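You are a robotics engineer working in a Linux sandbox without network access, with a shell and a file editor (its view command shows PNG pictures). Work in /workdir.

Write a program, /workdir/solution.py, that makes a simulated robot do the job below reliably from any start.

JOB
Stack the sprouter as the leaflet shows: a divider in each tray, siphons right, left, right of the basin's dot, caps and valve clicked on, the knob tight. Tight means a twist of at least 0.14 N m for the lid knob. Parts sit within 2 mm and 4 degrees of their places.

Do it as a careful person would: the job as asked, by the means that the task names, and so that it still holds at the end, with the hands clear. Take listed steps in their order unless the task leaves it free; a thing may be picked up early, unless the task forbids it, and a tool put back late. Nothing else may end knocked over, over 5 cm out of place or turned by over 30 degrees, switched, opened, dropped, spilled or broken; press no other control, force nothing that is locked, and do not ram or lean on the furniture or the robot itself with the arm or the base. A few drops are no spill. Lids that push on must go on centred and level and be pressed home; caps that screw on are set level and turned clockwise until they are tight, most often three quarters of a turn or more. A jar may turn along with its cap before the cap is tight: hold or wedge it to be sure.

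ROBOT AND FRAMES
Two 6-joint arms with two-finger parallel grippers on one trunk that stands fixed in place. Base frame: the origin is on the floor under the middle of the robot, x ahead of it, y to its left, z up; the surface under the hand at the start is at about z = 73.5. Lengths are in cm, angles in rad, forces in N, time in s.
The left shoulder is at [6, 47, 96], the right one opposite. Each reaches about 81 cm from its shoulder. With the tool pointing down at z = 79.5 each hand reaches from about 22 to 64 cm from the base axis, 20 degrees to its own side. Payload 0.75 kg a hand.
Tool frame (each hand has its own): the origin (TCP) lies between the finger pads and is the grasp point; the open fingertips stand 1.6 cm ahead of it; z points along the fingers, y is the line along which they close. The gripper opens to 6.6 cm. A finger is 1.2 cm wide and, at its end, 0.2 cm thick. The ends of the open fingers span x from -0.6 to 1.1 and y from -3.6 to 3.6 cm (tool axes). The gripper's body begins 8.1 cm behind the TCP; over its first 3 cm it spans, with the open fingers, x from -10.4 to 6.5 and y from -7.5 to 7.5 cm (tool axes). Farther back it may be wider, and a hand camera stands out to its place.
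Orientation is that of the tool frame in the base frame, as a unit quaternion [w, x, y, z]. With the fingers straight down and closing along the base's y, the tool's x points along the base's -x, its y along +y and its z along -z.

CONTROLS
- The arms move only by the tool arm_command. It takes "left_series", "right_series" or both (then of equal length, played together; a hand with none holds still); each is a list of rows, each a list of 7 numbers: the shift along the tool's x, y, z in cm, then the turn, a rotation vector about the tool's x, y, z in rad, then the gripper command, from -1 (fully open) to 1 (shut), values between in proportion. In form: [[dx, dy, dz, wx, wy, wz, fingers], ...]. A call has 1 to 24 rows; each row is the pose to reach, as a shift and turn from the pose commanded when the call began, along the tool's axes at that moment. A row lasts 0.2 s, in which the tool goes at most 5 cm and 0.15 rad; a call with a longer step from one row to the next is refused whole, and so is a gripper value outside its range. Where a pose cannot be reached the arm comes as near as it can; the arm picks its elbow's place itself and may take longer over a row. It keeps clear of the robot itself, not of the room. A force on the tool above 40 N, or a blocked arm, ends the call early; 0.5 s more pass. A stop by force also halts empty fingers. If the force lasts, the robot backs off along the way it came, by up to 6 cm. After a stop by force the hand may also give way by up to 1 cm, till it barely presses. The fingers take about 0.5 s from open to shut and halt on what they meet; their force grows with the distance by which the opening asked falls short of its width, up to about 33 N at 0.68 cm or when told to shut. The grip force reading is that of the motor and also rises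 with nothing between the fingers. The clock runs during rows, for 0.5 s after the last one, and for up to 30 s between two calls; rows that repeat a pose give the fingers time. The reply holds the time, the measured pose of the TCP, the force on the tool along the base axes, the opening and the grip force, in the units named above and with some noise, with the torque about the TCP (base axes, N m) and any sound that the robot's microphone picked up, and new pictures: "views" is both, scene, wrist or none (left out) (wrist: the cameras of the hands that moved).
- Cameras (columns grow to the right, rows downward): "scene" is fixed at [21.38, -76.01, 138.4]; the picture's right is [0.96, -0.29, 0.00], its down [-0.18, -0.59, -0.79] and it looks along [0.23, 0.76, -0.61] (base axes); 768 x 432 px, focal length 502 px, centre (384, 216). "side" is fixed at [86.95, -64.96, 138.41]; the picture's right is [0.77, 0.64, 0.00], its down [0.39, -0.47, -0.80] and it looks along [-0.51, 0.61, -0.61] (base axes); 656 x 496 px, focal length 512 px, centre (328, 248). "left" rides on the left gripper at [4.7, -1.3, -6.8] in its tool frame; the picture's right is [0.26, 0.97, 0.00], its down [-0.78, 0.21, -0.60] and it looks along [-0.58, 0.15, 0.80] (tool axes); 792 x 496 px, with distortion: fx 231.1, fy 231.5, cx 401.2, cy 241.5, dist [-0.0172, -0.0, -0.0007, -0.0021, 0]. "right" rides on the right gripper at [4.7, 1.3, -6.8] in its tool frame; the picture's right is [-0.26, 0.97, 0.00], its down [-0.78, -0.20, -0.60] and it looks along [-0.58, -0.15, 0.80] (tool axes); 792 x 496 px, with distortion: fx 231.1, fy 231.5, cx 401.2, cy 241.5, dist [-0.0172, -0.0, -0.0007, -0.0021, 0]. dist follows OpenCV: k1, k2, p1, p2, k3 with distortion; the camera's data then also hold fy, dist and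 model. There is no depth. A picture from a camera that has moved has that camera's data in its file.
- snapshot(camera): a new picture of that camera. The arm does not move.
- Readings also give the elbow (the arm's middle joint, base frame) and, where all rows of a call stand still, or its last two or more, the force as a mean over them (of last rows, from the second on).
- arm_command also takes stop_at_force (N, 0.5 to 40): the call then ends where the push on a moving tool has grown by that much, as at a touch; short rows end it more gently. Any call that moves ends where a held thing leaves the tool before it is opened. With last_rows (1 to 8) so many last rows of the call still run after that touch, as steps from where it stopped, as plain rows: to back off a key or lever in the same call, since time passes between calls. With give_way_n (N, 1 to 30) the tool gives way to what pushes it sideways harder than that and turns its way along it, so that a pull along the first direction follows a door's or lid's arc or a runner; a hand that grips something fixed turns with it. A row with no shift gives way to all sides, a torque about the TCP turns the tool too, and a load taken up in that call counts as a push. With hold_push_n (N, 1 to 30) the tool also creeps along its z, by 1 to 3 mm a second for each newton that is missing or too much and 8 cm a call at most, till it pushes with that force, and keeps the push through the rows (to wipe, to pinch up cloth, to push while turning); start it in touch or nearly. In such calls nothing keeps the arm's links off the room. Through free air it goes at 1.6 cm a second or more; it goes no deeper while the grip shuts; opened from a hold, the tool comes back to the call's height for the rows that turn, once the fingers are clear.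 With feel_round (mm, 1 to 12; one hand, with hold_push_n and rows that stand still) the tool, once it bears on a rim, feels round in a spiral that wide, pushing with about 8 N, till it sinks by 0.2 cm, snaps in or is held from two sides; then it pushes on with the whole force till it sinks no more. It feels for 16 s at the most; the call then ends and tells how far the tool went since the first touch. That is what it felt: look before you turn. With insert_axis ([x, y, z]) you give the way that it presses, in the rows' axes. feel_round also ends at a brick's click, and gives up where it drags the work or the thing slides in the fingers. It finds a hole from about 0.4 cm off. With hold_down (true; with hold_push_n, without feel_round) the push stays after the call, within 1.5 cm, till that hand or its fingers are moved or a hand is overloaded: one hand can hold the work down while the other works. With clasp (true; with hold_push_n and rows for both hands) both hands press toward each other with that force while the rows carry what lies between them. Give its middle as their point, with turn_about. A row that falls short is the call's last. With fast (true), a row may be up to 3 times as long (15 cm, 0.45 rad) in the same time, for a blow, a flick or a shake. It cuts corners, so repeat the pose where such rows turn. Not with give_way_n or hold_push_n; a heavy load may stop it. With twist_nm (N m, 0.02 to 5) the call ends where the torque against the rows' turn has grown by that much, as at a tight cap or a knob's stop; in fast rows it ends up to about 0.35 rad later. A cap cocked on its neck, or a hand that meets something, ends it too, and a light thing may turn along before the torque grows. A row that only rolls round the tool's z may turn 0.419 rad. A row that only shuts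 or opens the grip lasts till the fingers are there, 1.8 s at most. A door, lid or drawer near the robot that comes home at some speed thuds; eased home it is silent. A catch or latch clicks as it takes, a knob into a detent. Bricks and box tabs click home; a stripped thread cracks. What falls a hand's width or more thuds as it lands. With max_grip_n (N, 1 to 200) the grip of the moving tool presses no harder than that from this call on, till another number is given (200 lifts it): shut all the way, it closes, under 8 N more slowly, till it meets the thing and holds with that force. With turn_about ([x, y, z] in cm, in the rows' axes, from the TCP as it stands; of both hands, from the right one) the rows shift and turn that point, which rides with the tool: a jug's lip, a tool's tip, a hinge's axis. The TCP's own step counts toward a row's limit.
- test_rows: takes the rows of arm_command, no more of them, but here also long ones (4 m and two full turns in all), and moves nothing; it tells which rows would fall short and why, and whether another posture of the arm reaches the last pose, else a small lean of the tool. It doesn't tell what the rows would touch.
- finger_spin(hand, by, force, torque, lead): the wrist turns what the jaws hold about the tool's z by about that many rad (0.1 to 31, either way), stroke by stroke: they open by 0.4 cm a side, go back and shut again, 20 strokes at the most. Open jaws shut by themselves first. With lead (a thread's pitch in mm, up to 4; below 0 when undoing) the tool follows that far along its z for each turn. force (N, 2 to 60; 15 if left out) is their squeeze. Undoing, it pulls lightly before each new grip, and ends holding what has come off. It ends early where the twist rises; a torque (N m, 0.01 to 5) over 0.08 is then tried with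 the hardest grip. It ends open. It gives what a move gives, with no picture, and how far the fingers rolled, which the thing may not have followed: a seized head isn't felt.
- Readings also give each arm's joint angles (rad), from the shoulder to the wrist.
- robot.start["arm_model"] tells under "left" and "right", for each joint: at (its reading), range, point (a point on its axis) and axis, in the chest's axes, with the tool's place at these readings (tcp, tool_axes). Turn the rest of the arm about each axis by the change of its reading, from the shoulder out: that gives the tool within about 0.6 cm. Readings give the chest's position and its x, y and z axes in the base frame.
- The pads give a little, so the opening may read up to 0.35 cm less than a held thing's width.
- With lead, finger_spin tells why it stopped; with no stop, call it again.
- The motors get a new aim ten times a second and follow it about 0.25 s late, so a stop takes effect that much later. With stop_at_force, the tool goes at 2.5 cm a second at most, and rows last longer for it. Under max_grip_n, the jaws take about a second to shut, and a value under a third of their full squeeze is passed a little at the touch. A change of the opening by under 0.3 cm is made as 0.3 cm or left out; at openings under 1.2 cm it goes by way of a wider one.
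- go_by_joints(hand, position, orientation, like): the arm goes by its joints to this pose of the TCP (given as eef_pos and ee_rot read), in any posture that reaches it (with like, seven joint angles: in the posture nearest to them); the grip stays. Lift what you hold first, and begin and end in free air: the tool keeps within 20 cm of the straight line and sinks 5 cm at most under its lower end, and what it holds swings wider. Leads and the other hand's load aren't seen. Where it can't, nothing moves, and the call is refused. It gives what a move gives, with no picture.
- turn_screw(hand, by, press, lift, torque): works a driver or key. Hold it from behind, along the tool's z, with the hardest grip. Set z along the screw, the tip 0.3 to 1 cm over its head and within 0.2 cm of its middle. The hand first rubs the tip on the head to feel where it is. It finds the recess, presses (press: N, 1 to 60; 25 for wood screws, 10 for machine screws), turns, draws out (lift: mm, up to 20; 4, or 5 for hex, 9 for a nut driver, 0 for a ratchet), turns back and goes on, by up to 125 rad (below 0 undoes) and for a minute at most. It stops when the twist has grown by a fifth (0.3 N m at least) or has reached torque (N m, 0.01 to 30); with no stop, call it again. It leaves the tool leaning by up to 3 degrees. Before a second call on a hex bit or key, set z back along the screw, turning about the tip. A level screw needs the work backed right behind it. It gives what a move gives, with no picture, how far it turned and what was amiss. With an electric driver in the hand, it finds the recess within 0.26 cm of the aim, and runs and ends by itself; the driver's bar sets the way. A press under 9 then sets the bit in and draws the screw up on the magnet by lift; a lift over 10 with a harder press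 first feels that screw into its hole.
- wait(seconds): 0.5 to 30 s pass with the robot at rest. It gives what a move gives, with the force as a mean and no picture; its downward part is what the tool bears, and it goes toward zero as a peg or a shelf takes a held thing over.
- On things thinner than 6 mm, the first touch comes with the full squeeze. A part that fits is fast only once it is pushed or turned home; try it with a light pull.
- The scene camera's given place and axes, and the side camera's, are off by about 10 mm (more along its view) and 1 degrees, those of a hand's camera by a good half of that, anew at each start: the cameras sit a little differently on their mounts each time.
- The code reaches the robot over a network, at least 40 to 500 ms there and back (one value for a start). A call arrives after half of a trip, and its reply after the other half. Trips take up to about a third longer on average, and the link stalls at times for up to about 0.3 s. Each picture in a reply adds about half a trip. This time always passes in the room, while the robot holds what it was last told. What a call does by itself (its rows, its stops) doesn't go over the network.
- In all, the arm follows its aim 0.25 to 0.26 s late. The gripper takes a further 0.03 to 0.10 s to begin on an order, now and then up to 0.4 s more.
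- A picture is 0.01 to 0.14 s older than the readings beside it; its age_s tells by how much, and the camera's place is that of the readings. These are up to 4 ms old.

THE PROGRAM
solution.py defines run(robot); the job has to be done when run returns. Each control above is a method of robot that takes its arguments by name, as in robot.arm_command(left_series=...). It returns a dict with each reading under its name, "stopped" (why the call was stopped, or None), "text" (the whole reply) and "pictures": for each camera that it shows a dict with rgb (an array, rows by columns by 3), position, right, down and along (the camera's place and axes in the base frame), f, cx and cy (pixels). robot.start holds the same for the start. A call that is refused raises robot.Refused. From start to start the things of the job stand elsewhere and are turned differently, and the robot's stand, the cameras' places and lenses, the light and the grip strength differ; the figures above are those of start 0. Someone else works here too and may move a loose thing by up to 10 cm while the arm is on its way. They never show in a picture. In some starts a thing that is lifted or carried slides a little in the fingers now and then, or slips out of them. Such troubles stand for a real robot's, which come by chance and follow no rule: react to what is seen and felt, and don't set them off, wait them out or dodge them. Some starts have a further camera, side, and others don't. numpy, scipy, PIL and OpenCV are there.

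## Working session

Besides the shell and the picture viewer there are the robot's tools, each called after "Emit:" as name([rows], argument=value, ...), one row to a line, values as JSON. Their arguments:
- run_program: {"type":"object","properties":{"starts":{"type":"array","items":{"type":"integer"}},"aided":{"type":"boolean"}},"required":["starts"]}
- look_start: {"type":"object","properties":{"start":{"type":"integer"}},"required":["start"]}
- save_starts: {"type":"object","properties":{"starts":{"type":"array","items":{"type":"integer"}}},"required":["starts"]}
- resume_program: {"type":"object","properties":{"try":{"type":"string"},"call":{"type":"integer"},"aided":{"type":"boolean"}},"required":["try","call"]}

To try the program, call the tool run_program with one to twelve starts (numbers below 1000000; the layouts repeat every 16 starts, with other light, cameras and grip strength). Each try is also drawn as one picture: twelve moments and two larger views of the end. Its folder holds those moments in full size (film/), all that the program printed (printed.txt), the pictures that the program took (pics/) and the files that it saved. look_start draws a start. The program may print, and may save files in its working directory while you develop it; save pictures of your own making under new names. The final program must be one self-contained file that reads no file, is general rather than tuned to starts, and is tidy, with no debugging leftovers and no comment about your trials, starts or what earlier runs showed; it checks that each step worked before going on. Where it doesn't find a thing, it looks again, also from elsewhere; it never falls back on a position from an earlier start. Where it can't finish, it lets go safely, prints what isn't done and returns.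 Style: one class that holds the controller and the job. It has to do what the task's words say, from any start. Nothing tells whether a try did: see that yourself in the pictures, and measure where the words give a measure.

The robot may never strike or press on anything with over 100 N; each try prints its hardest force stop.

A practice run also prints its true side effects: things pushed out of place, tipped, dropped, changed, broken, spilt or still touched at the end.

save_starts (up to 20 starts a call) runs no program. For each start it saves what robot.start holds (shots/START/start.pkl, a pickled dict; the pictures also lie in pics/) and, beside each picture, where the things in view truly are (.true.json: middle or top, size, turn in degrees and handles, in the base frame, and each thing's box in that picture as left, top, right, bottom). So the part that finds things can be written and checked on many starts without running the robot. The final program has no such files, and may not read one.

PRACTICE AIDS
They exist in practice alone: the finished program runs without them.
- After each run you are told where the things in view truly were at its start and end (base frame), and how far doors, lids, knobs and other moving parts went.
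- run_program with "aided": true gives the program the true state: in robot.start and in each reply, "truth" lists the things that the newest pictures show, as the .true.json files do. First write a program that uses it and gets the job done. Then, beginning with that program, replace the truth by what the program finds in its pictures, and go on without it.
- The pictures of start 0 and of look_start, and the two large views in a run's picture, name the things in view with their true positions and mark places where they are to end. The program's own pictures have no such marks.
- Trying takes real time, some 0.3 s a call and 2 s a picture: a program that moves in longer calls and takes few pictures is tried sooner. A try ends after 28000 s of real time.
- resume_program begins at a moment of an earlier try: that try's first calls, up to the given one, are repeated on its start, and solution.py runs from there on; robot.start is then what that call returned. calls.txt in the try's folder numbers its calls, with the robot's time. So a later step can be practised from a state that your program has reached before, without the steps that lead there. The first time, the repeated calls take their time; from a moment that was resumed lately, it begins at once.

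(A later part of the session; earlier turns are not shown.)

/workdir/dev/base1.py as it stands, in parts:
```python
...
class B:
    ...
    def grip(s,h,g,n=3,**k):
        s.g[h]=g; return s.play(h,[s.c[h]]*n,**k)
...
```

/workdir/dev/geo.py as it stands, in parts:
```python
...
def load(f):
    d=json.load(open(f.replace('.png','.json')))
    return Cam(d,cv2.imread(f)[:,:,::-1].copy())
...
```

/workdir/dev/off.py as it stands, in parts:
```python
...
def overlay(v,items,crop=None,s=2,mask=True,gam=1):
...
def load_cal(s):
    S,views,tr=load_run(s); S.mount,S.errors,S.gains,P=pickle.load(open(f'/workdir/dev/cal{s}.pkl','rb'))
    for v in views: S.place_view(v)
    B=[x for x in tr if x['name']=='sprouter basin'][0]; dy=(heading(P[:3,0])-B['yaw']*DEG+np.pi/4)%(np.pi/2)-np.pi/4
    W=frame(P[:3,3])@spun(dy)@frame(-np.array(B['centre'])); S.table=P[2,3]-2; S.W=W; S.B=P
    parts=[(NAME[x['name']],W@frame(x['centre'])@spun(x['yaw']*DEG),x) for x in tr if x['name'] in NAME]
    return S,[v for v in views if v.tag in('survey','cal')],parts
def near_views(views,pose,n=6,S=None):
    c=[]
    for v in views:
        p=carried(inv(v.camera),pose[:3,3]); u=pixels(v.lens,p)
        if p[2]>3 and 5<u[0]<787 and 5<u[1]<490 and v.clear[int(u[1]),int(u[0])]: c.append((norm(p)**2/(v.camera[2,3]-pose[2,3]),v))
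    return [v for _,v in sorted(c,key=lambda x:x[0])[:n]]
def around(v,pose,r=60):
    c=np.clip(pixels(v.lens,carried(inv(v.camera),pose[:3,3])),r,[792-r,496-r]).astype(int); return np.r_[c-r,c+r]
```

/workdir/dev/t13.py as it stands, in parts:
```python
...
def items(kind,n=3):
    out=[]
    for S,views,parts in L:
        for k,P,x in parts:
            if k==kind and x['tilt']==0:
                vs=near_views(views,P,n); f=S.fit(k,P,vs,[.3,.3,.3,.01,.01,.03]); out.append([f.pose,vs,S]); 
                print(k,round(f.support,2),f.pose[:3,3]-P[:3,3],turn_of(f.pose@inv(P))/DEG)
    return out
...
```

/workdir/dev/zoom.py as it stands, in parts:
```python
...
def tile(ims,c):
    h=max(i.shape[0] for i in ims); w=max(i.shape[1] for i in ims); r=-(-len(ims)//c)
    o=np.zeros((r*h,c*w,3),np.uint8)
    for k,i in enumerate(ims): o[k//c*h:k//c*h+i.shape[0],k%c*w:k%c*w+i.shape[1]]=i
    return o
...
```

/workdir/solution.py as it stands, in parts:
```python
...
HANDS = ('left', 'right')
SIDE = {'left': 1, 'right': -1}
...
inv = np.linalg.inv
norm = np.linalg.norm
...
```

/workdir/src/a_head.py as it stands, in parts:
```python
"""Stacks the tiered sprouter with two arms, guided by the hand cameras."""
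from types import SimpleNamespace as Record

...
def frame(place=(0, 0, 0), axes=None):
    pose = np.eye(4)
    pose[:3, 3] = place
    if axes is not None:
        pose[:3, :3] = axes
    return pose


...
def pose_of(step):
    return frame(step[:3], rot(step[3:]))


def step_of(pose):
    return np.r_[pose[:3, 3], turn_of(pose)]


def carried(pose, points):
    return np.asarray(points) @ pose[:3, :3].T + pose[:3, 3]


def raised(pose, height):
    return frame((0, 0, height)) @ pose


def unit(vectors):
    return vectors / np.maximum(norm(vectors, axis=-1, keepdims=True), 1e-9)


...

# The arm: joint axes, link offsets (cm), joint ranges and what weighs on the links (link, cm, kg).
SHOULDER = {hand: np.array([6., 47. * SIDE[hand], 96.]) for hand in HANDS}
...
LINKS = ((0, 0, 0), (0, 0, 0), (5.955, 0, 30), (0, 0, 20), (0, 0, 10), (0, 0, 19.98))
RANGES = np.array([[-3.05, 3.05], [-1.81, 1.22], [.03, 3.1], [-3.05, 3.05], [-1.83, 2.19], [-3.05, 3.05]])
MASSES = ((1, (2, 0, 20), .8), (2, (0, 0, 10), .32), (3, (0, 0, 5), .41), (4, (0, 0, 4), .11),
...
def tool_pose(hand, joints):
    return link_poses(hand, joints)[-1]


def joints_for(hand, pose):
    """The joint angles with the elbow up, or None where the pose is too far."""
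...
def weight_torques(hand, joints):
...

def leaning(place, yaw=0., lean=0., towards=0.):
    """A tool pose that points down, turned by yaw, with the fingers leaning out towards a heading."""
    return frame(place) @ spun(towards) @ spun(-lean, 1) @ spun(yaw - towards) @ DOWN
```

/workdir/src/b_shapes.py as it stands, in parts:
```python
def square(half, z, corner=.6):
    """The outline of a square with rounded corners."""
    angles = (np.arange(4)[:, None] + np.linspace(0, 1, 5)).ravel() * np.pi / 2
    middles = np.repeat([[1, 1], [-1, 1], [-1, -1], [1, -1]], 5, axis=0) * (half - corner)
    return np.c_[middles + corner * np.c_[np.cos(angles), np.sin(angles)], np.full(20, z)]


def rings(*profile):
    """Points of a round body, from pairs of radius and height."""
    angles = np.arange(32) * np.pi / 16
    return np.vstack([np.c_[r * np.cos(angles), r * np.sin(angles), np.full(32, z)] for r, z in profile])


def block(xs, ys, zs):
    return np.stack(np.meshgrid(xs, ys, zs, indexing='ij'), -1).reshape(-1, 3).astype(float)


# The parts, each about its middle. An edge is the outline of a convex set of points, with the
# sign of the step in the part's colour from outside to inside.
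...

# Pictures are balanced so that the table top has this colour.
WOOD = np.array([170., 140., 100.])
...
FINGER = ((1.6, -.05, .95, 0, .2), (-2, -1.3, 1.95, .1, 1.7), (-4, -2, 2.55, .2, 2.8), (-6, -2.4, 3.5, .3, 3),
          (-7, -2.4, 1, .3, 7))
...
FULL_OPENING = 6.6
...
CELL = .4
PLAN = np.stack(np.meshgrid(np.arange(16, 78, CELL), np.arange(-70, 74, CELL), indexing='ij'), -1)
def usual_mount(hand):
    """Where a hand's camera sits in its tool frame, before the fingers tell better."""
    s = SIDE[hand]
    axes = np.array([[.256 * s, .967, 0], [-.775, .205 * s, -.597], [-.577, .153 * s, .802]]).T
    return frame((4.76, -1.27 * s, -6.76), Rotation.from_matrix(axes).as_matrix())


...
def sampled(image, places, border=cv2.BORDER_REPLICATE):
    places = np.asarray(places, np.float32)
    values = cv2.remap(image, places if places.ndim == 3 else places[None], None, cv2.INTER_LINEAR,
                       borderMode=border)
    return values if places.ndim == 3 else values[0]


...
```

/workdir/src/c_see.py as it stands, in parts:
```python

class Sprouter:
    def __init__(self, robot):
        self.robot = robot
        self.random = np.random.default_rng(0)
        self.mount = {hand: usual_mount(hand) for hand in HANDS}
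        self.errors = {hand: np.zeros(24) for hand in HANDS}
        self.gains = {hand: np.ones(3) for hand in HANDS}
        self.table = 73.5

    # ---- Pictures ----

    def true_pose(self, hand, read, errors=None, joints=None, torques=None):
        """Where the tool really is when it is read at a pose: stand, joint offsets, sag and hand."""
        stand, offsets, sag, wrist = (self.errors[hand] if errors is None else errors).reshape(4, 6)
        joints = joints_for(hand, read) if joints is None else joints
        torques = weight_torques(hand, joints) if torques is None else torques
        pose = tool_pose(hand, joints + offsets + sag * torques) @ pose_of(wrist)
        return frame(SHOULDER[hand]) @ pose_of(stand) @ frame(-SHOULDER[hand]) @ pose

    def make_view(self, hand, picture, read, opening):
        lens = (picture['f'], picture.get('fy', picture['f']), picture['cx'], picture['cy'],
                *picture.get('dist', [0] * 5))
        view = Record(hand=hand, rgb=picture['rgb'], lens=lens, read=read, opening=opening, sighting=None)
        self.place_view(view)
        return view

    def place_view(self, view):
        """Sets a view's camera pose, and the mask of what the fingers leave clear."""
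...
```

View /workdir/start0/pics/000_scene.png

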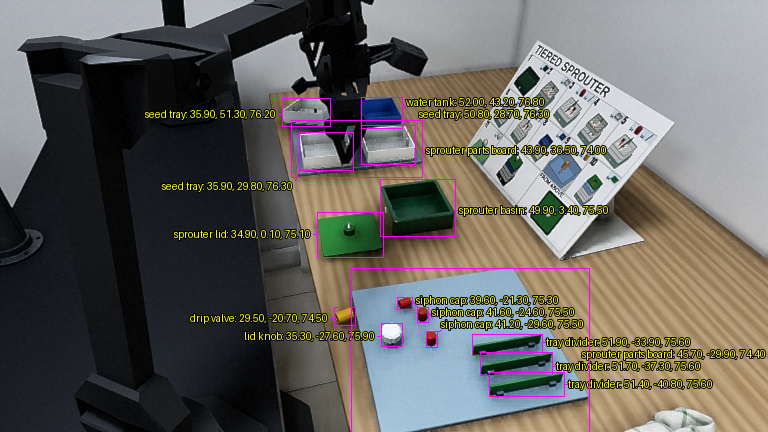

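View /workdir/start0/pics/000_side.png

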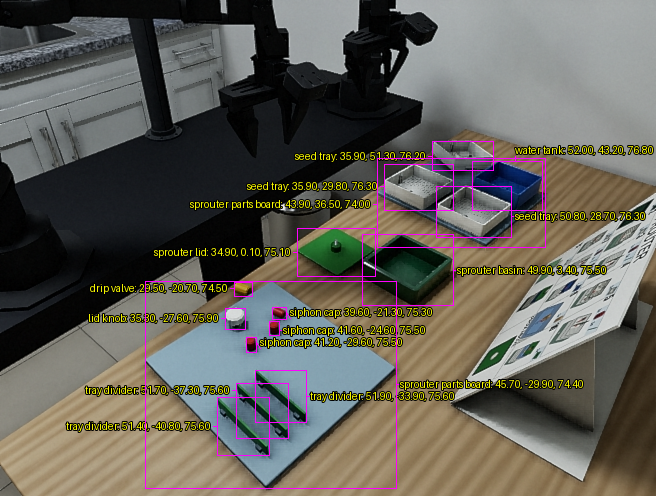

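```bash
cd /workdir && cat dev/t13.py dev/t14.py dev/zoom.py dev/mont.py show_true.py; ls runs runs/007_start0/pics | head -80
```

```text
exec(open('/workdir/dev/off.py').read())
L=[load_cal(s) for s in (0,2,3,5)]
def items(kind,n=3):
    out=[]
    for S,views,parts in L:
        for k,P,x in parts:
            if k==kind and x['tilt']==0:
                vs=near_views(views,P,n); f=S.fit(k,P,vs,[.3,.3,.3,.01,.01,.03]); out.append([f.pose,vs,S]); 
                print(k,round(f.support,2),f.pose[:3,3]-P[:3,3],turn_of(f.pose@inv(P))/DEG)
    return out
S=L[0][0]; sp=[.3,.3,.3,.01,.01,.03]
shape_fit(S,'tray',lambda a,b,c,d,e:[(np.vstack([square(5.8,a,e),square(b,1.8,e-5.8+b)]),1),(square(c,d,.3),-1)],[1.7,5.75,5.5,1.7,.6],items('tray'),sp)
shape_fit(S,'tank',lambda a,b,c,d,e:[(np.vstack([square(5.8,a,e),square(b,2.3,e-5.8+b)]),1),(square(c,d,.3),-1)],[2.2,5.75,5.5,2.2,.6],items('tank'),sp)
shape_fit(S,'lid',lambda a,b,e:[(np.vstack([square(5.8,a-.1,e),square(b,a,e-5.8+b)]),1)],[-.85,5.7,.6],items('lid'),sp)
for k in ('divider','cap','knob'): items(k)
exec(open('/workdir/dev/off.py').read())
L=[load_cal(s) for s in (0,1,3,5,6,8,11)]
for S,views,parts in L:
    for v in views: S.sight(v,S.B,[.3,.3,.3,.02,.02,.02])
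for k in (1,1.005,1.01,1.015):
    out=[]
    for S,views,parts in L:
        for v in views:
            if v.sighting:
                if k==1: v.sighting.r0=v.sighting.relative.copy()
                v.sighting.relative=frame(v.sighting.r0[:3,3]*k,v.sighting.r0[:3,:3])
        P=S.adjust_arms(views,S.B); B=[x for kk,_,x in parts if kk=='basin'][0]
        out.append(np.r_[(S.last_misses**2).sum(),P[:3,3]-B['centre'],S.errors['left'][:3],S.errors['left'][3:6]/DEG,S.errors['right'][3:6]/DEG,S.errors['left'][18:21],S.errors['right'][18:21]])
    print(k,np.mean(out,0)); print('  sd',np.std(out,0))
import sys,cv2,numpy as np
def zoom(f,crop,s,gam=.45,grid=20):
    im=cv2.imread(f) if isinstance(f,str) else f[:,:,::-1]
    l,t,r,b=crop; im=((im[t:b,l:r]/255.)**gam*255).astype(np.uint8)
    im=cv2.resize(im,None,fx=s,fy=s,interpolation=cv2.INTER_CUBIC)
    if grid:
      for x in range((l//grid+1)*grid,r,grid):
        X=int((x-l+.5)*s); cv2.line(im,(X,0),(X,8),(0,255,255)); cv2.putText(im,str(x),(X-12,20),0,.35,(0,255,255))
        for y in range((t//grid+1)*grid,b,grid): cv2.circle(im,(X,int((y-t+.5)*s)),1,(0,255,255),-1)
      for y in range((t//grid+1)*grid,b,grid):
        Y=int((y-t+.5)*s); cv2.putText(im,str(y),(0,Y+4),0,.35,(0,255,255))
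    return im
def tile(ims,c):
    h=max(i.shape[0] for i in ims); w=max(i.shape[1] for i in ims); r=-(-len(ims)//c)
    o=np.zeros((r*h,c*w,3),np.uint8)
    for k,i in enumerate(ims): o[k//c*h:k//c*h+i.shape[0],k%c*w:k%c*w+i.shape[1]]=i
    return o
if __name__=='__main__':
    crop=[int(x) for x in sys.argv[1].split(',')]; s=float(sys.argv[2]); c=int(sys.argv[3]); g=float(sys.argv[4])
    cv2.imwrite('v/a.png',tile([zoom(f,crop,s,g) for f in sys.argv[5:]],c))
import sys
from PIL import Image, ImageDraw
def mont(files,out,cols=2,scale=1.0,crop=None,rot=False):
    ims=[]
    for f in files:
        i=Image.open(f).convert('RGB')
        if crop: i=i.crop(crop)
        if rot: i=i.rotate(180)
        if scale!=1: i=i.resize((int(i.width*scale),int(i.height*scale)),Image.LANCZOS)
        ImageDraw.Draw(i).text((3,3),f.split('/')[-1],fill=(255,255,0))
        ims.append(i)
    w=max(i.width for i in ims); h=max(i.height for i in ims)
    W=Image.new('RGB',(w*cols,h*((len(ims)+cols-1)//cols)))
    for k,i in enumerate(ims): W.paste(i,((k%cols)*w,(k//cols)*h))
    W.save(out)
if __name__=='__main__':
    import argparse
    a=argparse.ArgumentParser(); a.add_argument('files',nargs='+'); a.add_argument('-o',default='v/a.png'); a.add_argument('-c',type=int,default=2); a.add_argument('-s',type=float,default=1); a.add_argument('--crop'); a.add_argument('-r',action='store_true')
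    a=a.parse_args()
    mont(a.files,a.o,a.c,a.s,tuple(map(int,a.crop.split(','))) if a.crop else None,a.r)
import json,sys,glob
for s in range(16):
    th={}
    out=[]
    for f in sorted(glob.glob(f'shots/{s}/pics/*.true.json')):
        for t in json.load(open(f))['things']:
            k=(t['name'],tuple(t['centre']))
            th[k]=t
    print('--- start',s, [f.split('_')[-1].split('.')[0] for f in sorted(glob.glob(f'shots/{s}/pics/*.png'))])
    for k in sorted(th):
        t=th[k]
        print('  ',t['name'].ljust(22),t['centre'],t['size'],'yaw',t['yaw'],'tilt',t['tilt'],t['foot_top_z'], {a:b for a,b in t.items() if a not in('name','centre','size','yaw','tilt','foot_top_z','box')} or '')
runs:
002_start12
003_start12
004_start12
005_start12
005_start5
006_start12
006_start4
007_start0
007_start1
007_start11
007_start2
007_start3
007_start5
007_start6
007_start8

runs/007_start0/pics:
000_left.json
000_left.png
000_right.json
000_right.png
000_scene.json
000_scene.png
000_side.json
000_side.png
003_left.json
003_left.png
004_left.json
004_left.png
006_left.json
006_left.png
007_left.json
007_left.png
008_left.json
008_left.png
010_left.json
010_left.png
011_left.json
011_left.png
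014_left.json
014_left.png
019_left.json
019_left.png
020_left.json
020_left.png
026_left.json
026_left.png
031_left.json
031_left.png
032_left.json
032_left.png
035_right.json
035_right.png
037_right.json
037_right.png
038_right.json
038_right.png
039_right.json
039_right.png
041_right.json
041_right.png
042_right.json
042_right.png
043_right.json
043_right.png
047_right.json
047_right.png
052_right.json
052_right.png
053_right.json
053_right.png
056_right.json
056_right.png
061_right.json
061_right.png
064_right.json
064_right.png
```

```bash
cd /workdir && export OMP_NUM_THREADS=1 OPENBLAS_NUM_THREADS=1 && cat > dev/t15.py <<'E'
exec(open('/workdir/dev/off.py').read())
st=pickle.load(open('shots/0/start.pkl','rb'))
print({k:v for k,v in st.items() if k not in('pictures','text','arm_model','truth')})
print({k:v for k,v in st['pictures']['left'].items() if k!='rgb'})
D={}
for s in (0,1,2,3,5,6,8,11):
    V,moves,tr=pickle.load(open(f'runs/007_start{s}/log.pkl','rb'))
    for h,q0,qc,q in moves[:30]:
        t=weight_torques(h,q)
        for j in range(6):
            if abs(q[j]-q0[j])>.03: D.setdefault((j,int(np.sign(q[j]-q0[j]))),[]).append((s,SIDE[h],t[j],(q[j]-qc[j])*1000,abs(q[j]-q0[j])))
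for k in sorted(D):
    a=np.array(D[k]); A=np.c_[np.ones(len(a)),a[:,2]]
    c=np.linalg.lstsq(A,a[:,3],rcond=None)[0]; r=a[:,3]-A@c
    per=[np.mean(r[(a[:,0]==s)&(a[:,1]==h)]) for s in (0,1,2,3,5,6,8,11) for h in (1,-1)]
    print(k,len(a),'torque',a[:,2].min().round(2),a[:,2].max().round(2),'fit',c,'sd',r.std().round(1),'per-arm sd',np.std(per).round(1))
E
python3 dev/t15.py; grep -n "" runs/007_start5/printed.txt | head -30
```

```text
{'stopped': None, 'clock': 0.0, 'left_eef_pos': [32.46, 13.87, 104.4], 'left_ee_rot': [-0.004, 0.002, 1.0, 0.006], 'left_force': [0.5, 1.1, 0.5], 'left_moment': [0.0, 0.0, 0.0], 'left_grip_width': 6.6, 'left_grasp_force': 0.0, 'left_joint angles': [0.895, 0.234, 0.0, 1.319, 0.0, 1.604, 0.892], 'left_elbow': [13.91, 37.11, 123.81], 'right_eef_pos': [32.38, -13.95, 102.79], 'right_ee_rot': [-0.005, -0.002, 1.0, -0.006], 'right_force': [-0.3, 0.0, -0.1], 'right_moment': [0.02, -0.04, -0.02], 'right_grip_width': 6.6, 'right_grasp_force': 0.1, 'right_joint angles': [0.897, 0.23, 0.0, 1.377, 0.002, 1.552, 0.892], 'right_elbow': [13.89, -37.11, 123.79], 'chest position': [-0.01, -0.0, 96.0], 'chest axes': [[1.0, 0.0, 0.0], [0.0, 1.0, 0.0], [0.0, 0.0, 1.0]]}
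{'position': array([ 27.87,  12.45, 111.18]), 'right': array([-0.25,  0.97,  0.01]), 'down': array([0.78, 0.2 , 0.59]), 'along': array([ 0.57,  0.16, -0.81]), 'f': 231.1, 'cx': 401.2, 'cy': 241.5, 'fy': 231.5, 'dist': array([-0.02, -0.  , -0.  , -0.  ,  0.  ]), 'model': 'radial', 'age_s': 0.024}
(0, -1) 84 torque 0.0 0.0 fit [2.4 0. ] sd 2.3 per-arm sd 1.3
(0, 1) 92 torque 0.0 0.0 fit [-2.6  0. ] sd 2.3 per-arm sd 1.1
(1, -1) 78 torque 1.79 8.73 fit [5.9  3.87] sd 2.2 per-arm sd 1.4
(1, 1) 105 torque 2.45 9.12 fit [-0.66  0.91] sd 2.6 per-arm sd 1.0
(2, -1) 80 torque 2.93 3.8 fit [0.66 4.35] sd 4.1 per-arm sd 1.9
(2, 1) 83 torque 2.54 3.54 fit [-3.73  1.67] sd 2.8 per-arm sd 1.0
(3, -1) 101 torque -0.16 0.36 fit [2.96 6.89] sd 4.4 per-arm sd 1.9
(3, 1) 101 torque -0.32 0.22 fit [-2.6  13.28] sd 4.0 per-arm sd 1.5
(4, -1) 95 torque -0.17 0.45 fit [ 2.55 12.1 ] sd 3.6 per-arm sd 1.3
(4, 1) 108 torque -0.11 0.24 fit [-2.88  5.67] sd 3.5 per-arm sd 1.4
(5, -1) 90 torque -0.08 0.04 fit [ 2.46 35.71] sd 5.1 per-arm sd 2.2
(5, 1) 89 torque -0.04 0.07 fit [-2.87 73.22] sd 5.2 per-arm sd 2.2
1:clock: 153.8
2:left_eef_pos: [28.01, 45.02, 101.67]
3:left_ee_rot: [-0.005, -0.001, 1.0, 0.001]
4:left_force: [-0.6, 0.3, -0.4]
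5:left_mean force: [0.11, -0.1, -0.09]
6:left_moment: [0.0, 0.01, 0.02]
7:left_grip_width: 6.6
8:left_grasp_force: 0.0
9:left_joint angles: [0.091, -0.44, 0.0, 2.147, -0.002, 1.447, 0.093]
10:left_elbow: [-1.4, 47.69, 125.7]
11:right_eef_pos: [47.48, -13.59, 77.53]
12:right_ee_rot: [-0.004, -0.006, 1.0, -0.004]
13:right_force: [-4.9, -4.0, 4.2]
14:right_mean force: [-4.82, -4.22, 4.34]
15:right_moment: [0.14, -0.29, 0.16]
16:right_grip_width: 0.77
17:right_grasp_force: 33.1
18:right_joint angles: [0.679, 0.864, 0.0, 1.171, -0.002, 1.121, 0.665]
19:right_elbow: [26.81, -30.31, 110.91]
20:right joints allow a turn about the tool's z of: [2.269, -3.665]
21:chest position: [-0.01, 0.0, 96.01]
22:chest axes: [[1.0, 0.0, 0.0001], [0.0, 1.0, 0.0], [-0.0001, 0.0, 1.0]]
```

```bash
cd /workdir && export OMP_NUM_THREADS=1 OPENBLAS_NUM_THREADS=1 && cat > dev/t16.py <<'E'
exec(open('/workdir/dev/off.py').read())
np.set_printoptions(precision=4)
for h,q,p,r in (('right',[0.679, 0.864, 0.0, 1.171, -0.002, 1.121, 0.665],[47.48, -13.59, 77.53],[-0.004, -0.006, 1.0, -0.004]),('left',[0.091, -0.44, 0.0, 2.147, -0.002, 1.447, 0.093],[28.01, 45.02, 101.67],[-0.005, -0.001, 1.0, 0.001])):
    R=frame(p,Rotation.from_quat(r[1:]+r[:1]).as_matrix()); print(joints_for(h,R),q)
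for s in range(0,16,3):
  st=pickle.load(open(f'shots/{s}/start.pkl','rb'))
  for h in HANDS:
    q=np.array(st[h+'_joint angles'])[[0,1,3,4,5,6]]*np.array([-SIDE[h],1,1,-SIDE[h],1,-SIDE[h]])
    r=st[h+'_ee_rot'];R=frame(st[h+'_eef_pos'],Rotation.from_quat(r[1:]+r[:1]).as_matrix())
    print(s,h,step_of(inv(R)@tool_pose(h,q)),st['chest position'])
print(st['pictures']['left']['right'],st['pictures']['left']['position'])
E
python3 dev/t16.py; cat runs/007_start5/calls.txt | tail -22 | cut -c1-200
```

```text
[ 0.6785  0.8635  1.1724 -0.0014  1.1169  0.6672] [0.679, 0.864, 0.0, 1.171, -0.002, 1.121, 0.665]
[-0.0907 -0.4413  2.1465  0.0011  1.4465 -0.0928] [0.091, -0.44, 0.0, 2.147, -0.002, 1.447, 0.093]
0 left [-0.0849  0.0207  0.0417  0.      0.0017 -0.001 ] [-0.01, -0.0, 96.0]
0 right [ 0.0365  0.0074  0.0007  0.0003  0.0024 -0.001 ] [-0.01, -0.0, 96.0]
3 left [ 0.0067 -0.0104 -0.0574 -0.0002  0.002   0.    ] [0.01, 0.0, 96.0]
3 right [ 0.0345  0.0084  0.0199  0.0016  0.0022 -0.001 ] [0.01, 0.0, 96.0]
6 left [ 0.0397  0.0048 -0.0468  0.0016  0.0017  0.001 ] [-0.01, 0.01, 95.99]
6 right [ 0.0077 -0.0578 -0.0043  0.0025  0.0021  0.0001] [-0.01, 0.01, 95.99]
9 left [ 0.0082 -0.0176 -0.0051  0.0007  0.0006 -0.0001] [-0.0, -0.02, 96.0]
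9 right [-0.027   0.0007 -0.0066 -0.0019  0.0008  0.001 ] [-0.0, -0.02, 96.0]
12 left [ 0.0445 -0.0423  0.0237 -0.0006  0.0018  0.002 ] [0.01, -0.0, 96.0]
12 right [ 0.0223 -0.0175 -0.0329 -0.0011 -0.     -0.001 ] [0.01, -0.0, 96.0]
15 left [ 0.0102  0.0373  0.0077 -0.0004  0.0014 -0.001 ] [-0.0, 0.03, 96.02]
15 right [ 0.0098  0.0094 -0.0395 -0.0018 -0.0001 -0.001 ] [-0.0, 0.03, 96.02]
[-0.2532  0.9672  0.0166] [ 28.16  11.58 105.99]
34 101.3 s arm_command
35 106.6 s arm_command
36 109.3 s arm_command
37 114.9 s arm_command
38 120.4 s arm_command
39 121.8 s arm_command
40 127.5 s arm_command
41 132.9 s arm_command
42 134.8 s arm_command
43 140.4 s arm_command
44 142.0 s arm_command
45 145.3 s arm_command
46 148.8 s arm_command
47 151.2 s arm_command
48 152.7 s arm_command
49 153.8 s arm_command
50 155.6 s arm_command
51 158.3 s arm_command
52 160.7 s arm_command
53 163.3 s arm_command
54 164.3 s arm_command
55 166.3 s arm_command
```

```bash
cd /workdir && ls runs/006_start12/pics/*.png runs/005_start5/pics/*.png runs/004_start12/pics/*.png | tr '\n' ' '
```

```text
runs/004_start12/pics/000_left.png runs/004_start12/pics/000_right.png runs/004_start12/pics/000_scene.png runs/004_start12/pics/000_side.png runs/004_start12/pics/001_left.png runs/004_start12/pics/002_left.png runs/004_start12/pics/003_left.png runs/004_start12/pics/005_left.png runs/004_start12/pics/006_left.png runs/004_start12/pics/007_left.png runs/004_start12/pics/008_left.png runs/004_start12/pics/010_left.png runs/004_start12/pics/011_left.png runs/004_start12/pics/012_left.png runs/004_start12/pics/013_left.png runs/004_start12/pics/015_left.png runs/004_start12/pics/016_left.png runs/004_start12/pics/017_left.png runs/004_start12/pics/018_left.png runs/004_start12/pics/020_left.png runs/004_start12/pics/021_left.png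 runs/004_start12/pics/022_left.png runs/004_start12/pics/023_left.png runs/004_start12/pics/025_left.png runs/004_start12/pics/026_left.png runs/004_start12/pics/027_left.png runs/004_start12/pics/028_left.png runs/004_start12/pics/030_left.png runs/004_start12/pics/031_left.png runs/004_start12/pics/032_left.png runs/004_start12/pics/033_left.png runs/004_start12/pics/035_left.png runs/004_start12/pics/036_left.png runs/004_start12/pics/037_left.png runs/004_start12/pics/038_left.png runs/004_start12/pics/040_left.png runs/004_start12/pics/041_left.png runs/004_start12/pics/042_left.png runs/004_start12/pics/043_left.png runs/004_start12/pics/045_left.png runs/004_start12/pics/046_left.png runs/004_start12/pics/047_left.png runs/004_start12/pics/048_left.png runs/004_start12/pics/050_left.png runs/004_start12/pics/051_left.png runs/004_start12/pics/052_left.png runs/004_start12/pics/053_left.png runs/004_start12/pics/055_left.png runs/004_start12/pics/056_left.png runs/004_start12/pics/057_left.png runs/004_start12/pics/058_left.png runs/004_start12/pics/060_left.png runs/004_start12/pics/061_left.png runs/004_start12/pics/062_left.png runs/004_start12/pics/063_left.png runs/004_start12/pics/065_left.png runs/004_start12/pics/066_left.png runs/004_start12/pics/067_left.png runs/004_start12/pics/068_left.png runs/004_start12/pics/070_left.png runs/004_start12/pics/071_left.png runs/004_start12/pics/072_left.png runs/004_start12/pics/073_left.png runs/004_start12/pics/075_left.png runs/004_start12/pics/076_left.png runs/004_start12/pics/077_left.png runs/004_start12/pics/078_left.png runs/004_start12/pics/080_left.png runs/004_start12/pics/081_left.png runs/004_start12/pics/082_left.png runs/004_start12/pics/083_left.png runs/004_start12/pics/085_left.png runs/004_start12/pics/086_left.png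 runs/004_start12/pics/087_left.png runs/004_start12/pics/088_left.png runs/004_start12/pics/090_left.png runs/004_start12/pics/091_left.png runs/004_start12/pics/092_left.png runs/004_start12/pics/093_left.png runs/004_start12/pics/095_left.png runs/004_start12/pics/096_left.png runs/004_start12/pics/097_left.png runs/004_start12/pics/100_left.png runs/004_start12/pics/103_left.png runs/004_start12/pics/104_left.png runs/004_start12/pics/105_left.png runs/004_start12/pics/108_left.png runs/004_start12/pics/109_left.png runs/004_start12/pics/112_left.png runs/004_start12/pics/115_left.png runs/004_start12/pics/116_left.png runs/004_start12/pics/118_left.png runs/004_start12/pics/121_left.png runs/004_start12/pics/122_left.png runs/004_start12/pics/125_left.png runs/004_start12/pics/128_left.png runs/004_start12/pics/130_left.png runs/004_start12/pics/132_left.png runs/004_start12/pics/134_left.png runs/004_start12/pics/135_left.png runs/004_start12/pics/138_left.png runs/004_start12/pics/139_left.png runs/004_start12/pics/141_left.png runs/004_start12/pics/144_left.png runs/004_start12/pics/145_left.png runs/004_start12/pics/146_left.png runs/004_start12/pics/149_left.png runs/004_start12/pics/150_left.png runs/004_start12/pics/152_left.png runs/004_start12/pics/155_left.png runs/004_start12/pics/157_left.png runs/004_start12/pics/158_left.png runs/004_start12/pics/161_left.png runs/004_start12/pics/163_left.png runs/004_start12/pics/166_left.png runs/004_start12/pics/167_left.png runs/004_start12/pics/168_left.png runs/004_start12/pics/170_left.png runs/004_start12/pics/171_left.png runs/004_start12/pics/173_left.png runs/004_start12/pics/175_left.png runs/004_start12/pics/177_left.png runs/004_start12/pics/179_left.png runs/004_start12/pics/181_left.png runs/004_start12/pics/183_left.png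 runs/004_start12/pics/186_left.png runs/004_start12/pics/187_left.png runs/005_start5/pics/000_left.png runs/005_start5/pics/000_right.png runs/005_start5/pics/000_scene.png runs/005_start5/pics/000_side.png runs/006_start12/pics/000_left.png runs/006_start12/pics/000_right.png runs/006_start12/pics/000_scene.png runs/006_start12/pics/000_side.png runs/006_start12/pics/003_left.png runs/006_start12/pics/003_right.png runs/006_start12/pics/004_left.png runs/006_start12/pics/004_right.png runs/006_start12/pics/006_left.png runs/006_start12/pics/006_right.png runs/006_start12/pics/007_left.png runs/006_start12/pics/007_right.png runs/006_start12/pics/008_left.png runs/006_start12/pics/008_right.png runs/006_start12/pics/010_left.png runs/006_start12/pics/010_right.png runs/006_start12/pics/012_left.png runs/006_start12/pics/020_left.png runs/006_start12/pics/021_left.png runs/006_start12/pics/022_left.png runs/006_start12/pics/024_left.png runs/006_start12/pics/025_right.png runs/006_start12/pics/027_right.png runs/006_start12/pics/028_right.png runs/006_start12/pics/031_left.png runs/006_start12/pics/033_right.png runs/006_start12/pics/034_right.png runs/006_start12/pics/036_right.png runs/006_start12/pics/048_left.png runs/006_start12/pics/050_left.png runs/006_start12/pics/053_left.png runs/006_start12/pics/057_left.png runs/006_start12/pics/060_left.png 
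```

```bash
cd /workdir && python3 dev/mont.py runs/007_start5/pics/0{52,55}_right.png runs/007_start5/pics/0{49,50}_right.png runs/007_start0/pics/0{35,39}_right.png -c 2 -s .8 2>&1 | tail -1; ls runs/007_start5/pics/*.png | tail -6
```

```text
FileNotFoundError: [Errno 2] No such file or directory: 'runs/007_start5/pics/055_right.png'
runs/007_start5/pics/061_right.png
runs/007_start5/pics/064_right.png
runs/007_start5/pics/068_right.png
runs/007_start5/pics/072_right.png
runs/007_start5/pics/074_right.png
runs/007_start5/pics/078_right.png
```

```bash
cd /workdir && python3 dev/mont.py runs/007_start5/pics/0{61,72,68,74}_right.png -c 2 -s .85 && echo ok
```

```text
ok
```

View /workdir/v/a.png

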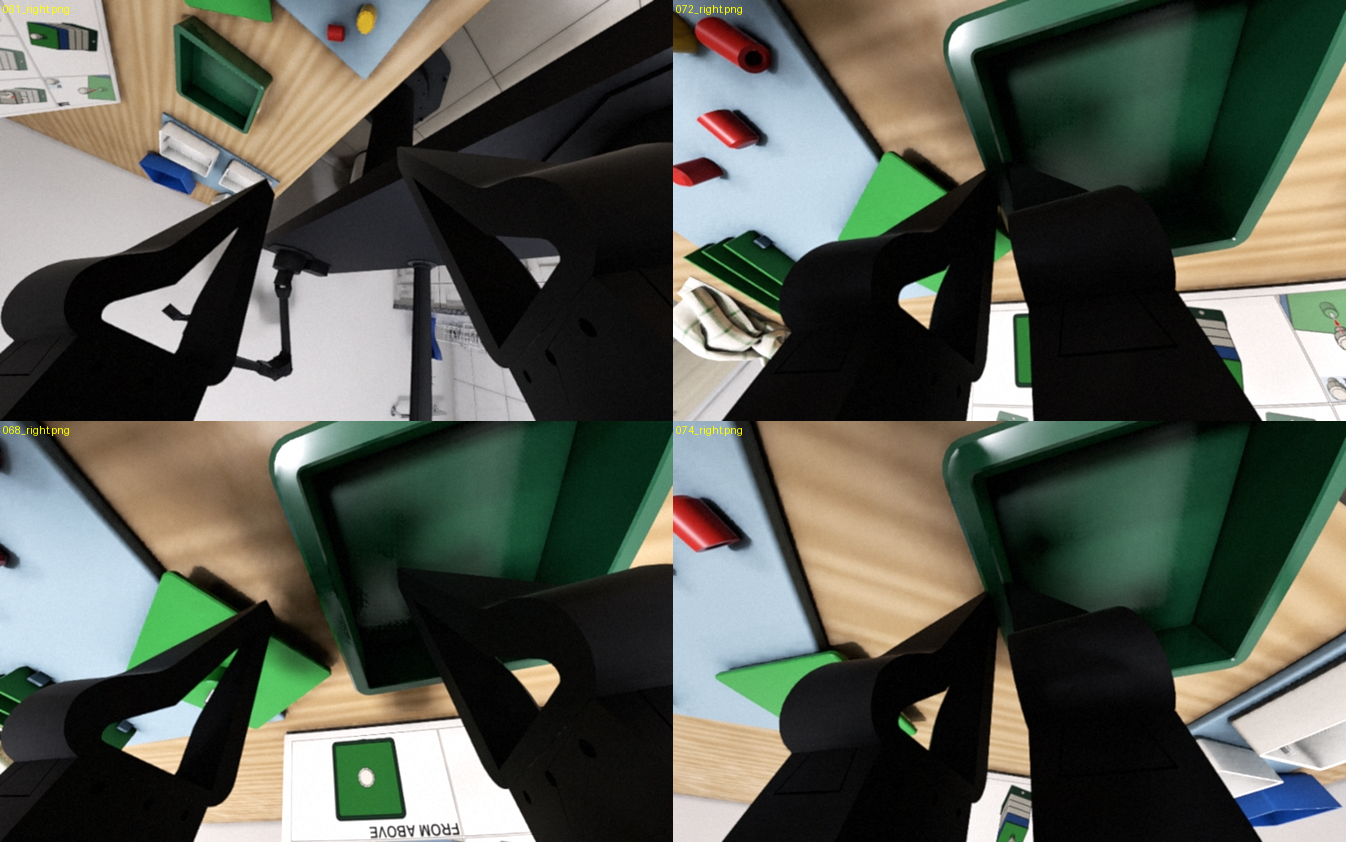

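```bash
cd /workdir && export OMP_NUM_THREADS=1 OPENBLAS_NUM_THREADS=1 && cat > dev/t17.py <<'E'
exec(open('/workdir/dev/off.py').read())
ims=[]
for s in (0,5,3):
    S,views,parts=load_cal(s)
    for k in ('lid','tank','tray','knob'):
        P=[p for kk,p,x in parts if kk==k][0]
        vs=sorted(near_views(views,P,30),key=lambda v:norm(v.camera[:3,3]-P[:3,3]))[:1]
        for v in vs:
            r=int(231*(9 if k!='knob' else 3.5)/norm(v.camera[:3,3]-P[:3,3]))
            ims.append(overlay(v,[],around(v,P,r),170/r,False,.8))
cv2.imwrite('v/a.png',tile(ims,4))
E
python3 dev/t17.py
```

```text
(no output)
```

View /workdir/v/a.png

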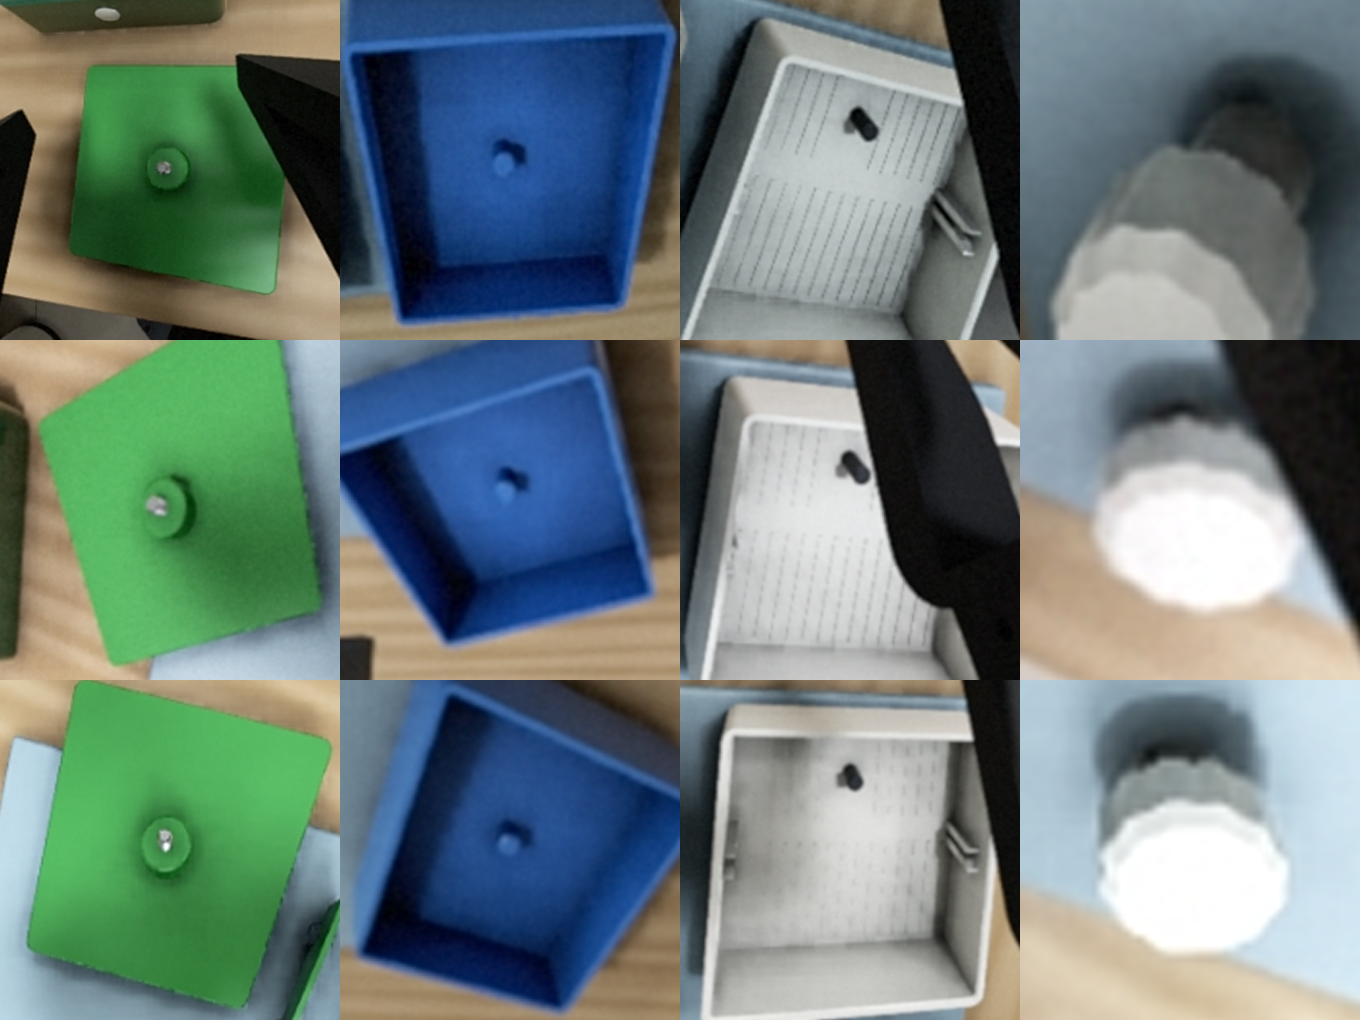

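```bash
cd /workdir && python3 - <<'E'
import re
a=open('src/a_head.py').read()
a=a.replace('''def leaning(place''','''def lag_of(hand, joints, ways):
    """How far the joints come to rest from their aims, by weight and friction, after moving these ways."""
    torques = weight_torques(hand, joints)
    return (torques * [0, 2.8, 2.55, 10, 9, 0] - ways * (2.7 + abs(torques) * [0, 1.55, 1.2, 0, 0, 0])) / 1000


def strain_of(joints):
    """How awkward a posture is; infinite where the arm can't work in it."""
    if joints is None:
        return np.inf
    room = np.minimum(joints - WORKING[:, 0], WORKING[:, 1] - joints)
    return np.inf if room.min() < 0 else (np.maximum(1 - room / .4, 0) ** 2).sum() + .1 * joints[3] ** 2


def leaning(place''')
a=a.replace("RANGES = np.array([[-3.05, 3.05], [-1.81, 1.22], [.03, 3.1], [-3.05, 3.05], [-1.83, 2.19], [-3.05, 3.05]])",
 "WORKING = np.array([[-2, 2], [-1.6, 1.17], [.45, 2.9], [-1.8, 1.8], [.25, 2.1], [-2.95, 2.95]])")
a=a.replace("joint ranges and","the joints' working ranges and")
open('src/a_head.py','w').write(a)

b=open('src/b_shapes.py').read()
i=b.index('# The parts, each about'); j=b.index('# Pictures are balanced')
b=b[:i]+'''def box(outer, inner, height, floor):
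    """The solids of an open square box: four walls and a floor, each as a middle and half sizes."""
    middle, half = (outer + inner) / 2, (outer - inner) / 2
    return [(s * middle, 0, 0, half, outer, height / 2) for s in (1, -1)] + [
        (0, s * middle, 0, outer, half, height / 2) for s in (1, -1)] + [
        (0, 0, (floor - height) / 2, outer, outer, floor / 2)]


# The parts, each about its middle. An edge is the outline of a convex set of points, with the
# sign of the step in the part's colour from outside to inside.
SIPHON = 3.
KINDS = {
    'basin': Record(colour='green', size=(12.6, 12.6, 4.), solids=box(6.3, 5.5, 4., .5),
                    edges=[(np.vstack([square(6.35, 1.72, .93), square(6.15, 2., .73)]), 1),
                           (square(5.49, 1.9, .2), -1)]),
    'tray': Record(colour='white', size=(11.6, 11.6, 3.6),
                   solids=box(5.8, 5.5, 3.6, .7) + [(SIPHON, 0, -.4, .4, .4, .7), (0, 5.3, 0, .5, .2, 1.3),
                                                    (0, -5.3, 0, .5, .2, 1.3)],
                   edges=[(square(5.85, 1.75), 1), (square(5.5, 1.75, .3), -1)]),
    'tank': Record(colour='blue', size=(11.6, 11.6, 4.6), solids=box(5.8, 5.5, 4.6, .7),
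                   edges=[(square(5.9, 2.2), 1), (square(5.42, 2.2, .3), -1)]),
    'lid': Record(colour='green', size=(11.6, 11.6, 3.3), solids=[(0, 0, -1.25, 5.8, 5.8, .4), (0, 0, .4, 1, 1, 1.25)],
                  edges=[(square(5.8, -.85), 1)]),
    'divider': Record(colour='green', size=(.3, 10.9, 2.2), solids=[(0, 0, 0, .15, 5.45, 1.1)],
                      edges=[(block([-.15, .15], [-5.45, 5.45], [1.1]), 1)]),
    'cap': Record(colour='red', size=(1.6, 1.6, 2.), solids=[(0, 0, 0, .75, .75, 1)],
                  edges=[(rings((.8, -1.), (.8, .9), (.7, 1.)), 1)]),
    'valve': Record(colour='yellow', size=(2., 2., 2.8), solids=[(0, 0, 0, .95, .95, 1.4)],
                    edges=[(rings((1., -1.4), (1., 1.3), (.9, 1.4)), 1)]),
    'knob': Record(colour='white', size=(3.2, 3.2, 2.8), solids=[(0, 0, 0, 1.5, 1.5, 1.4)],
                   edges=[(rings((1.53, 1.4)), 1)]),
}

'''+b[j:]
b+='''

def corners(kind):
    return block(*np.outer(KINDS[kind].size, [-.5, .5]))


@lru_cache(None)
def hand_points(opening):
    """Points on the fingers, the gripper's body and the cameras, in the tool frame."""
    table = np.array(FINGER)[::-1]
    points = [block([-2.4, 1], np.linspace(-7.5, 7.5, 7), [-7.5]), block([4, 6.5], [-3, -1, 1, 3], [-6.5, -9]),
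              block([-10.4, -8, -5], [-2, 0, 2], [-9.4]), block([-4, 0, 4], [-4, 0, 4], [-13, -18, -23])]
    for z in np.r_[1.6:-1.5:-.4, -2:-6.1:-.8]:
        back, front, inner, outer = (np.interp(z, table[:, 0], column) for column in table.T[1:])
        section = block(np.linspace(back, front, 4), np.linspace(inner, outer, 2 + (z < -1)) + opening / 2, [z])
        points += [section, section * [1, -1, 1]]
    return np.vstack(points)


def gap_between(points, parts):
    """The least distance from the points to the solids of the parts."""
    gap = 5.
    for part in parts:
        local = carried(inv(part.pose), points)
        local = local[(abs(local) < np.array(KINDS[part.kind].size) / 2 + gap).all(1)]
        if len(local):
            solids = np.array(KINDS[part.kind].solids)[:, None]
            beyond = abs(local - solids[..., :3]) - solids[..., 3:]
            gap = min(gap, (norm(np.maximum(beyond, 0), axis=2) + np.minimum(beyond.max(2), 0)).min())
    return gap
'''
open('src/b_shapes.py','w').write(b)
a=open('src/a_head.py').read().replace("from types import","from functools import lru_cache\nfrom itertools import product\nfrom types import")
open('src/a_head.py','w').write(a)

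c=open('src/c_see.py').read()
i=c.index('class Sprouter'); j=c.index('    # ---- Pictures')
c=c[:i]+'''class Mishap(Exception):
    """A step did not go as planned."""


class Sprouter:
    def __init__(self, robot):
        self.robot = robot
        self.random = np.random.default_rng(0)
        self.mount = {hand: usual_mount(hand) for hand in HANDS}
        self.errors = {hand: np.zeros(24) for hand in HANDS}
        self.gains = {hand: np.ones(3) for hand in HANDS}
        self.grip = {hand: -1. for hand in HANDS}
        self.ways = {hand: np.zeros(6) for hand in HANDS}
        self.held = {hand: None for hand in HANDS}
        self.read, self.aim = {}, {}
        self.parts, self.stack = [], []
        self.table = 73.5
        self.ground = np.zeros(PLAN.shape[:2], np.float32)
        self.note(robot.start)

'''+c[j:]
c=c.replace('''        view = Record(hand=hand, rgb=picture['rgb'], lens=lens, read=read, opening=opening, sighting=None)
        self.place_view(view)
''','''        view = Record(hand=hand, rgb=picture['rgb'], lens=lens, read=read, opening=opening, sighting=None)
        self.place_view(view)
''')
open('src/c_see.py','w').write(c)
E
cat > src/e_move.py <<'E'

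    # ---- Moving ----

    def note(self, reply):
        """Takes over the readings of a reply."""
        self.reply = reply
        for hand in HANDS:
            w, x, y, z = reply[hand + '_ee_rot']
            self.read[hand] = frame(reply[hand + '_eef_pos'], Rotation.from_quat([x, y, z, w]).as_matrix())
        return reply

    def pose(self, hand):
        return self.true_pose(hand, self.read[hand])

    def opening(self, hand):
        return self.reply[hand + '_grip_width']

    def view(self, hand):
        """The picture of the last move."""
        return self.make_view(hand, self.reply['pictures'][hand], self.read[hand], self.opening(hand))

    def joints_at(self, hand, pose, exact=True):
        """The joint readings at which the tool really is at a pose, or None where it is too far."""
        stand, offsets, sag, wrist = self.errors[hand].reshape(4, 6)
        joints = joints_for(hand, frame(SHOULDER[hand]) @ inv(pose_of(stand)) @ frame(-SHOULDER[hand])
                            @ pose @ inv(pose_of(wrist)))
        if joints is None:
            return None
        result = joints - offsets
        for _ in range(2 * exact):
            result = joints - offsets - sag * weight_torques(hand, result)
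        return result

    def strain(self, hand, pose):
        return strain_of(self.joints_at(hand, pose, False))

    def jump(self, hand, aim):
        """Goes to a commanded pose by the joints, after which the commanded pose is known."""
        x, y, z, w = Rotation.from_matrix(aim[:3, :3]).as_quat()
        before = joints_for(hand, self.read[hand])
        self.note(self.robot.go_by_joints(hand=hand, position=aim[:3, 3].tolist(), orientation=[w, x, y, z]))
        self.aim[hand], self.ways[hand] = aim, np.sign(joints_for(hand, aim) - before)

    def command(self, hand, aims, look=False, **options):
        """Sends commanded poses as rows."""
        while aims:
            chunk, aims = aims[:20], aims[20:]
            rows = [[*step_of(inv(self.aim[hand]) @ aim).tolist(), self.grip[hand]] for aim in chunk]
            views = 'wrist' if look and not aims else 'none'
            self.note(self.robot.arm_command(**{hand + '_series': rows}, views=views, **options))
            self.aim[hand] = chunk[-1]
            if self.reply['stopped']:
                break
        return self.reply

    def move(self, hand, *poses, pace=4.5, **options):
        """Takes the tool through true poses, allowing for the joints' lag, at pace cm a row."""
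        joints, ways = joints_for(hand, self.read[hand]), self.ways[hand]
        last, aims = joints_for(hand, self.aim[hand]), [self.aim[hand]]
        extra = joints - last - lag_of(hand, joints, ways)
        for pose in poses:
            goal = self.joints_at(hand, pose)
            if goal is None:
                raise Mishap('a pose is out of reach')
            ways = np.where(abs(goal - joints) > .001, np.sign(goal - joints), ways)
            extra = extra * (abs(goal - joints).max() < .3)
            aim = goal - lag_of(hand, goal, ways) - extra
            for count in range(1, 200):
                shares = np.arange(1, count + 1) / count
                shares = 1 - (1 - shares) ** 1.5 if pose is poses[-1] else shares
                leg = [tool_pose(hand, last + (aim - last) * share) for share in shares]
                steps = np.array([step_of(inv(a) @ b) for a, b in zip(aims[-1:] + leg, leg)])
                if norm(steps[:, :3], axis=1).max() < pace and norm(steps[:, 3:], axis=1).max() < min(.145, pace / 12):
                    break
            aims, joints, last = aims + leg, goal, aim
        self.ways[hand] = ways
        return self.command(hand, aims[1:] + aims[-1:], **options)

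    def set_fingers(self, hand, opening):
        self.grip[hand] = 1 - 2 * opening / FULL_OPENING
        return self.command(hand, [self.aim[hand]] * 3)

    # ---- Keeping clear ----

    def ground_under(self, points):
        return self.table + sampled(self.ground, (points[:, 1::-1] - PLAN[0, 0, ::-1]) / CELL)

    def gap(self, hand, pose, opening, spared=()):
        """How far the hand at this pose, and what it holds, stay from the ground and the other parts."""
        points, held = hand_points(round(opening, 1)), self.held[hand]
        if held and held not in spared:
            sides = [np.linspace(-size / 2, size / 2, 2 + int(size / 1.5)) for size in KINDS[held.kind].size]
            points = np.vstack([points, carried(held.in_hand, block(*sides))])
        points = carried(pose, points)
        others = [part for part in self.parts if part is not held and part not in spared]
        return min(gap_between(points, others), (points[:, 2] - self.ground_under(points)).min())

    def lifted(self, hand, pose, height):
        """The pose raised to a height, and drawn in towards the shoulder as far as the reach demands."""
        pose = raised(pose, max(0, height - pose[2, 3]))
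        inward = frame(unit((SHOULDER[hand] - pose[:3, 3] + 20 * pose[:3, 2]) * [1, 1, 0]))
        for _ in range(20):
            joints = self.joints_at(hand, pose, False)
            if joints is not None and joints[2] > WORKING[2, 0]:
                break
            pose = inward @ pose
        return pose

    def way_is_clear(self, hand, way, margin):
        joints = [self.joints_at(hand, pose, False) for pose in way]
        for a, b in zip(joints, joints[1:]):
            count = 2 + int(abs(b - a) @ [50, 50, 40, 25, 25, 12] / 4)
            if any(self.gap(hand, tool_pose(hand, between) @ inv(tool_pose(hand, a)) @ self.true_pose(hand, None, joints=a)
                            if False else self.true_pose(hand, None, joints=between), self.opening(hand)) < margin
                   for between in np.linspace(a, b, count)[1:]):
                return False
        return True

    def travel(self, hand, goal, **options):
        """Goes to a pose by the lowest way that is clear: straight, or up, across and down."""
        start = self.pose(hand)
        margin = min(2, *(self.gap(hand, pose, self.opening(hand)) - .4 for pose in (start, goal)))
        low = max(start[2, 3], goal[2, 3])
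        ways = [[start, goal]] + [[start, self.lifted(hand, start, height), self.lifted(hand, goal, height), goal]
                                  for height in np.arange(low, max(low + 6, self.table + 40), 3)]
        for way in ways:
            if self.way_is_clear(hand, way, margin):
                self.move(hand, *way[1:], pace=3.5 if self.held[hand] else 4.7, **options)
                return
        raise Mishap('no clear way')
E
python3 - <<'E'
s=open('/workdir/src/e_move.py').read()
s=s.replace('''            if any(self.gap(hand, tool_pose(hand, between) @ inv(tool_pose(hand, a)) @ self.true_pose(hand, None, joints=a)
                            if False else self.true_pose(hand, None, joints=between), self.opening(hand)) < margin
''','''            if any(self.gap(hand, self.true_pose(hand, None, joints=between), self.opening(hand)) < margin
''')
open('/workdir/src/e_move.py','w').write(s)
E
```

```text
(no output)
```

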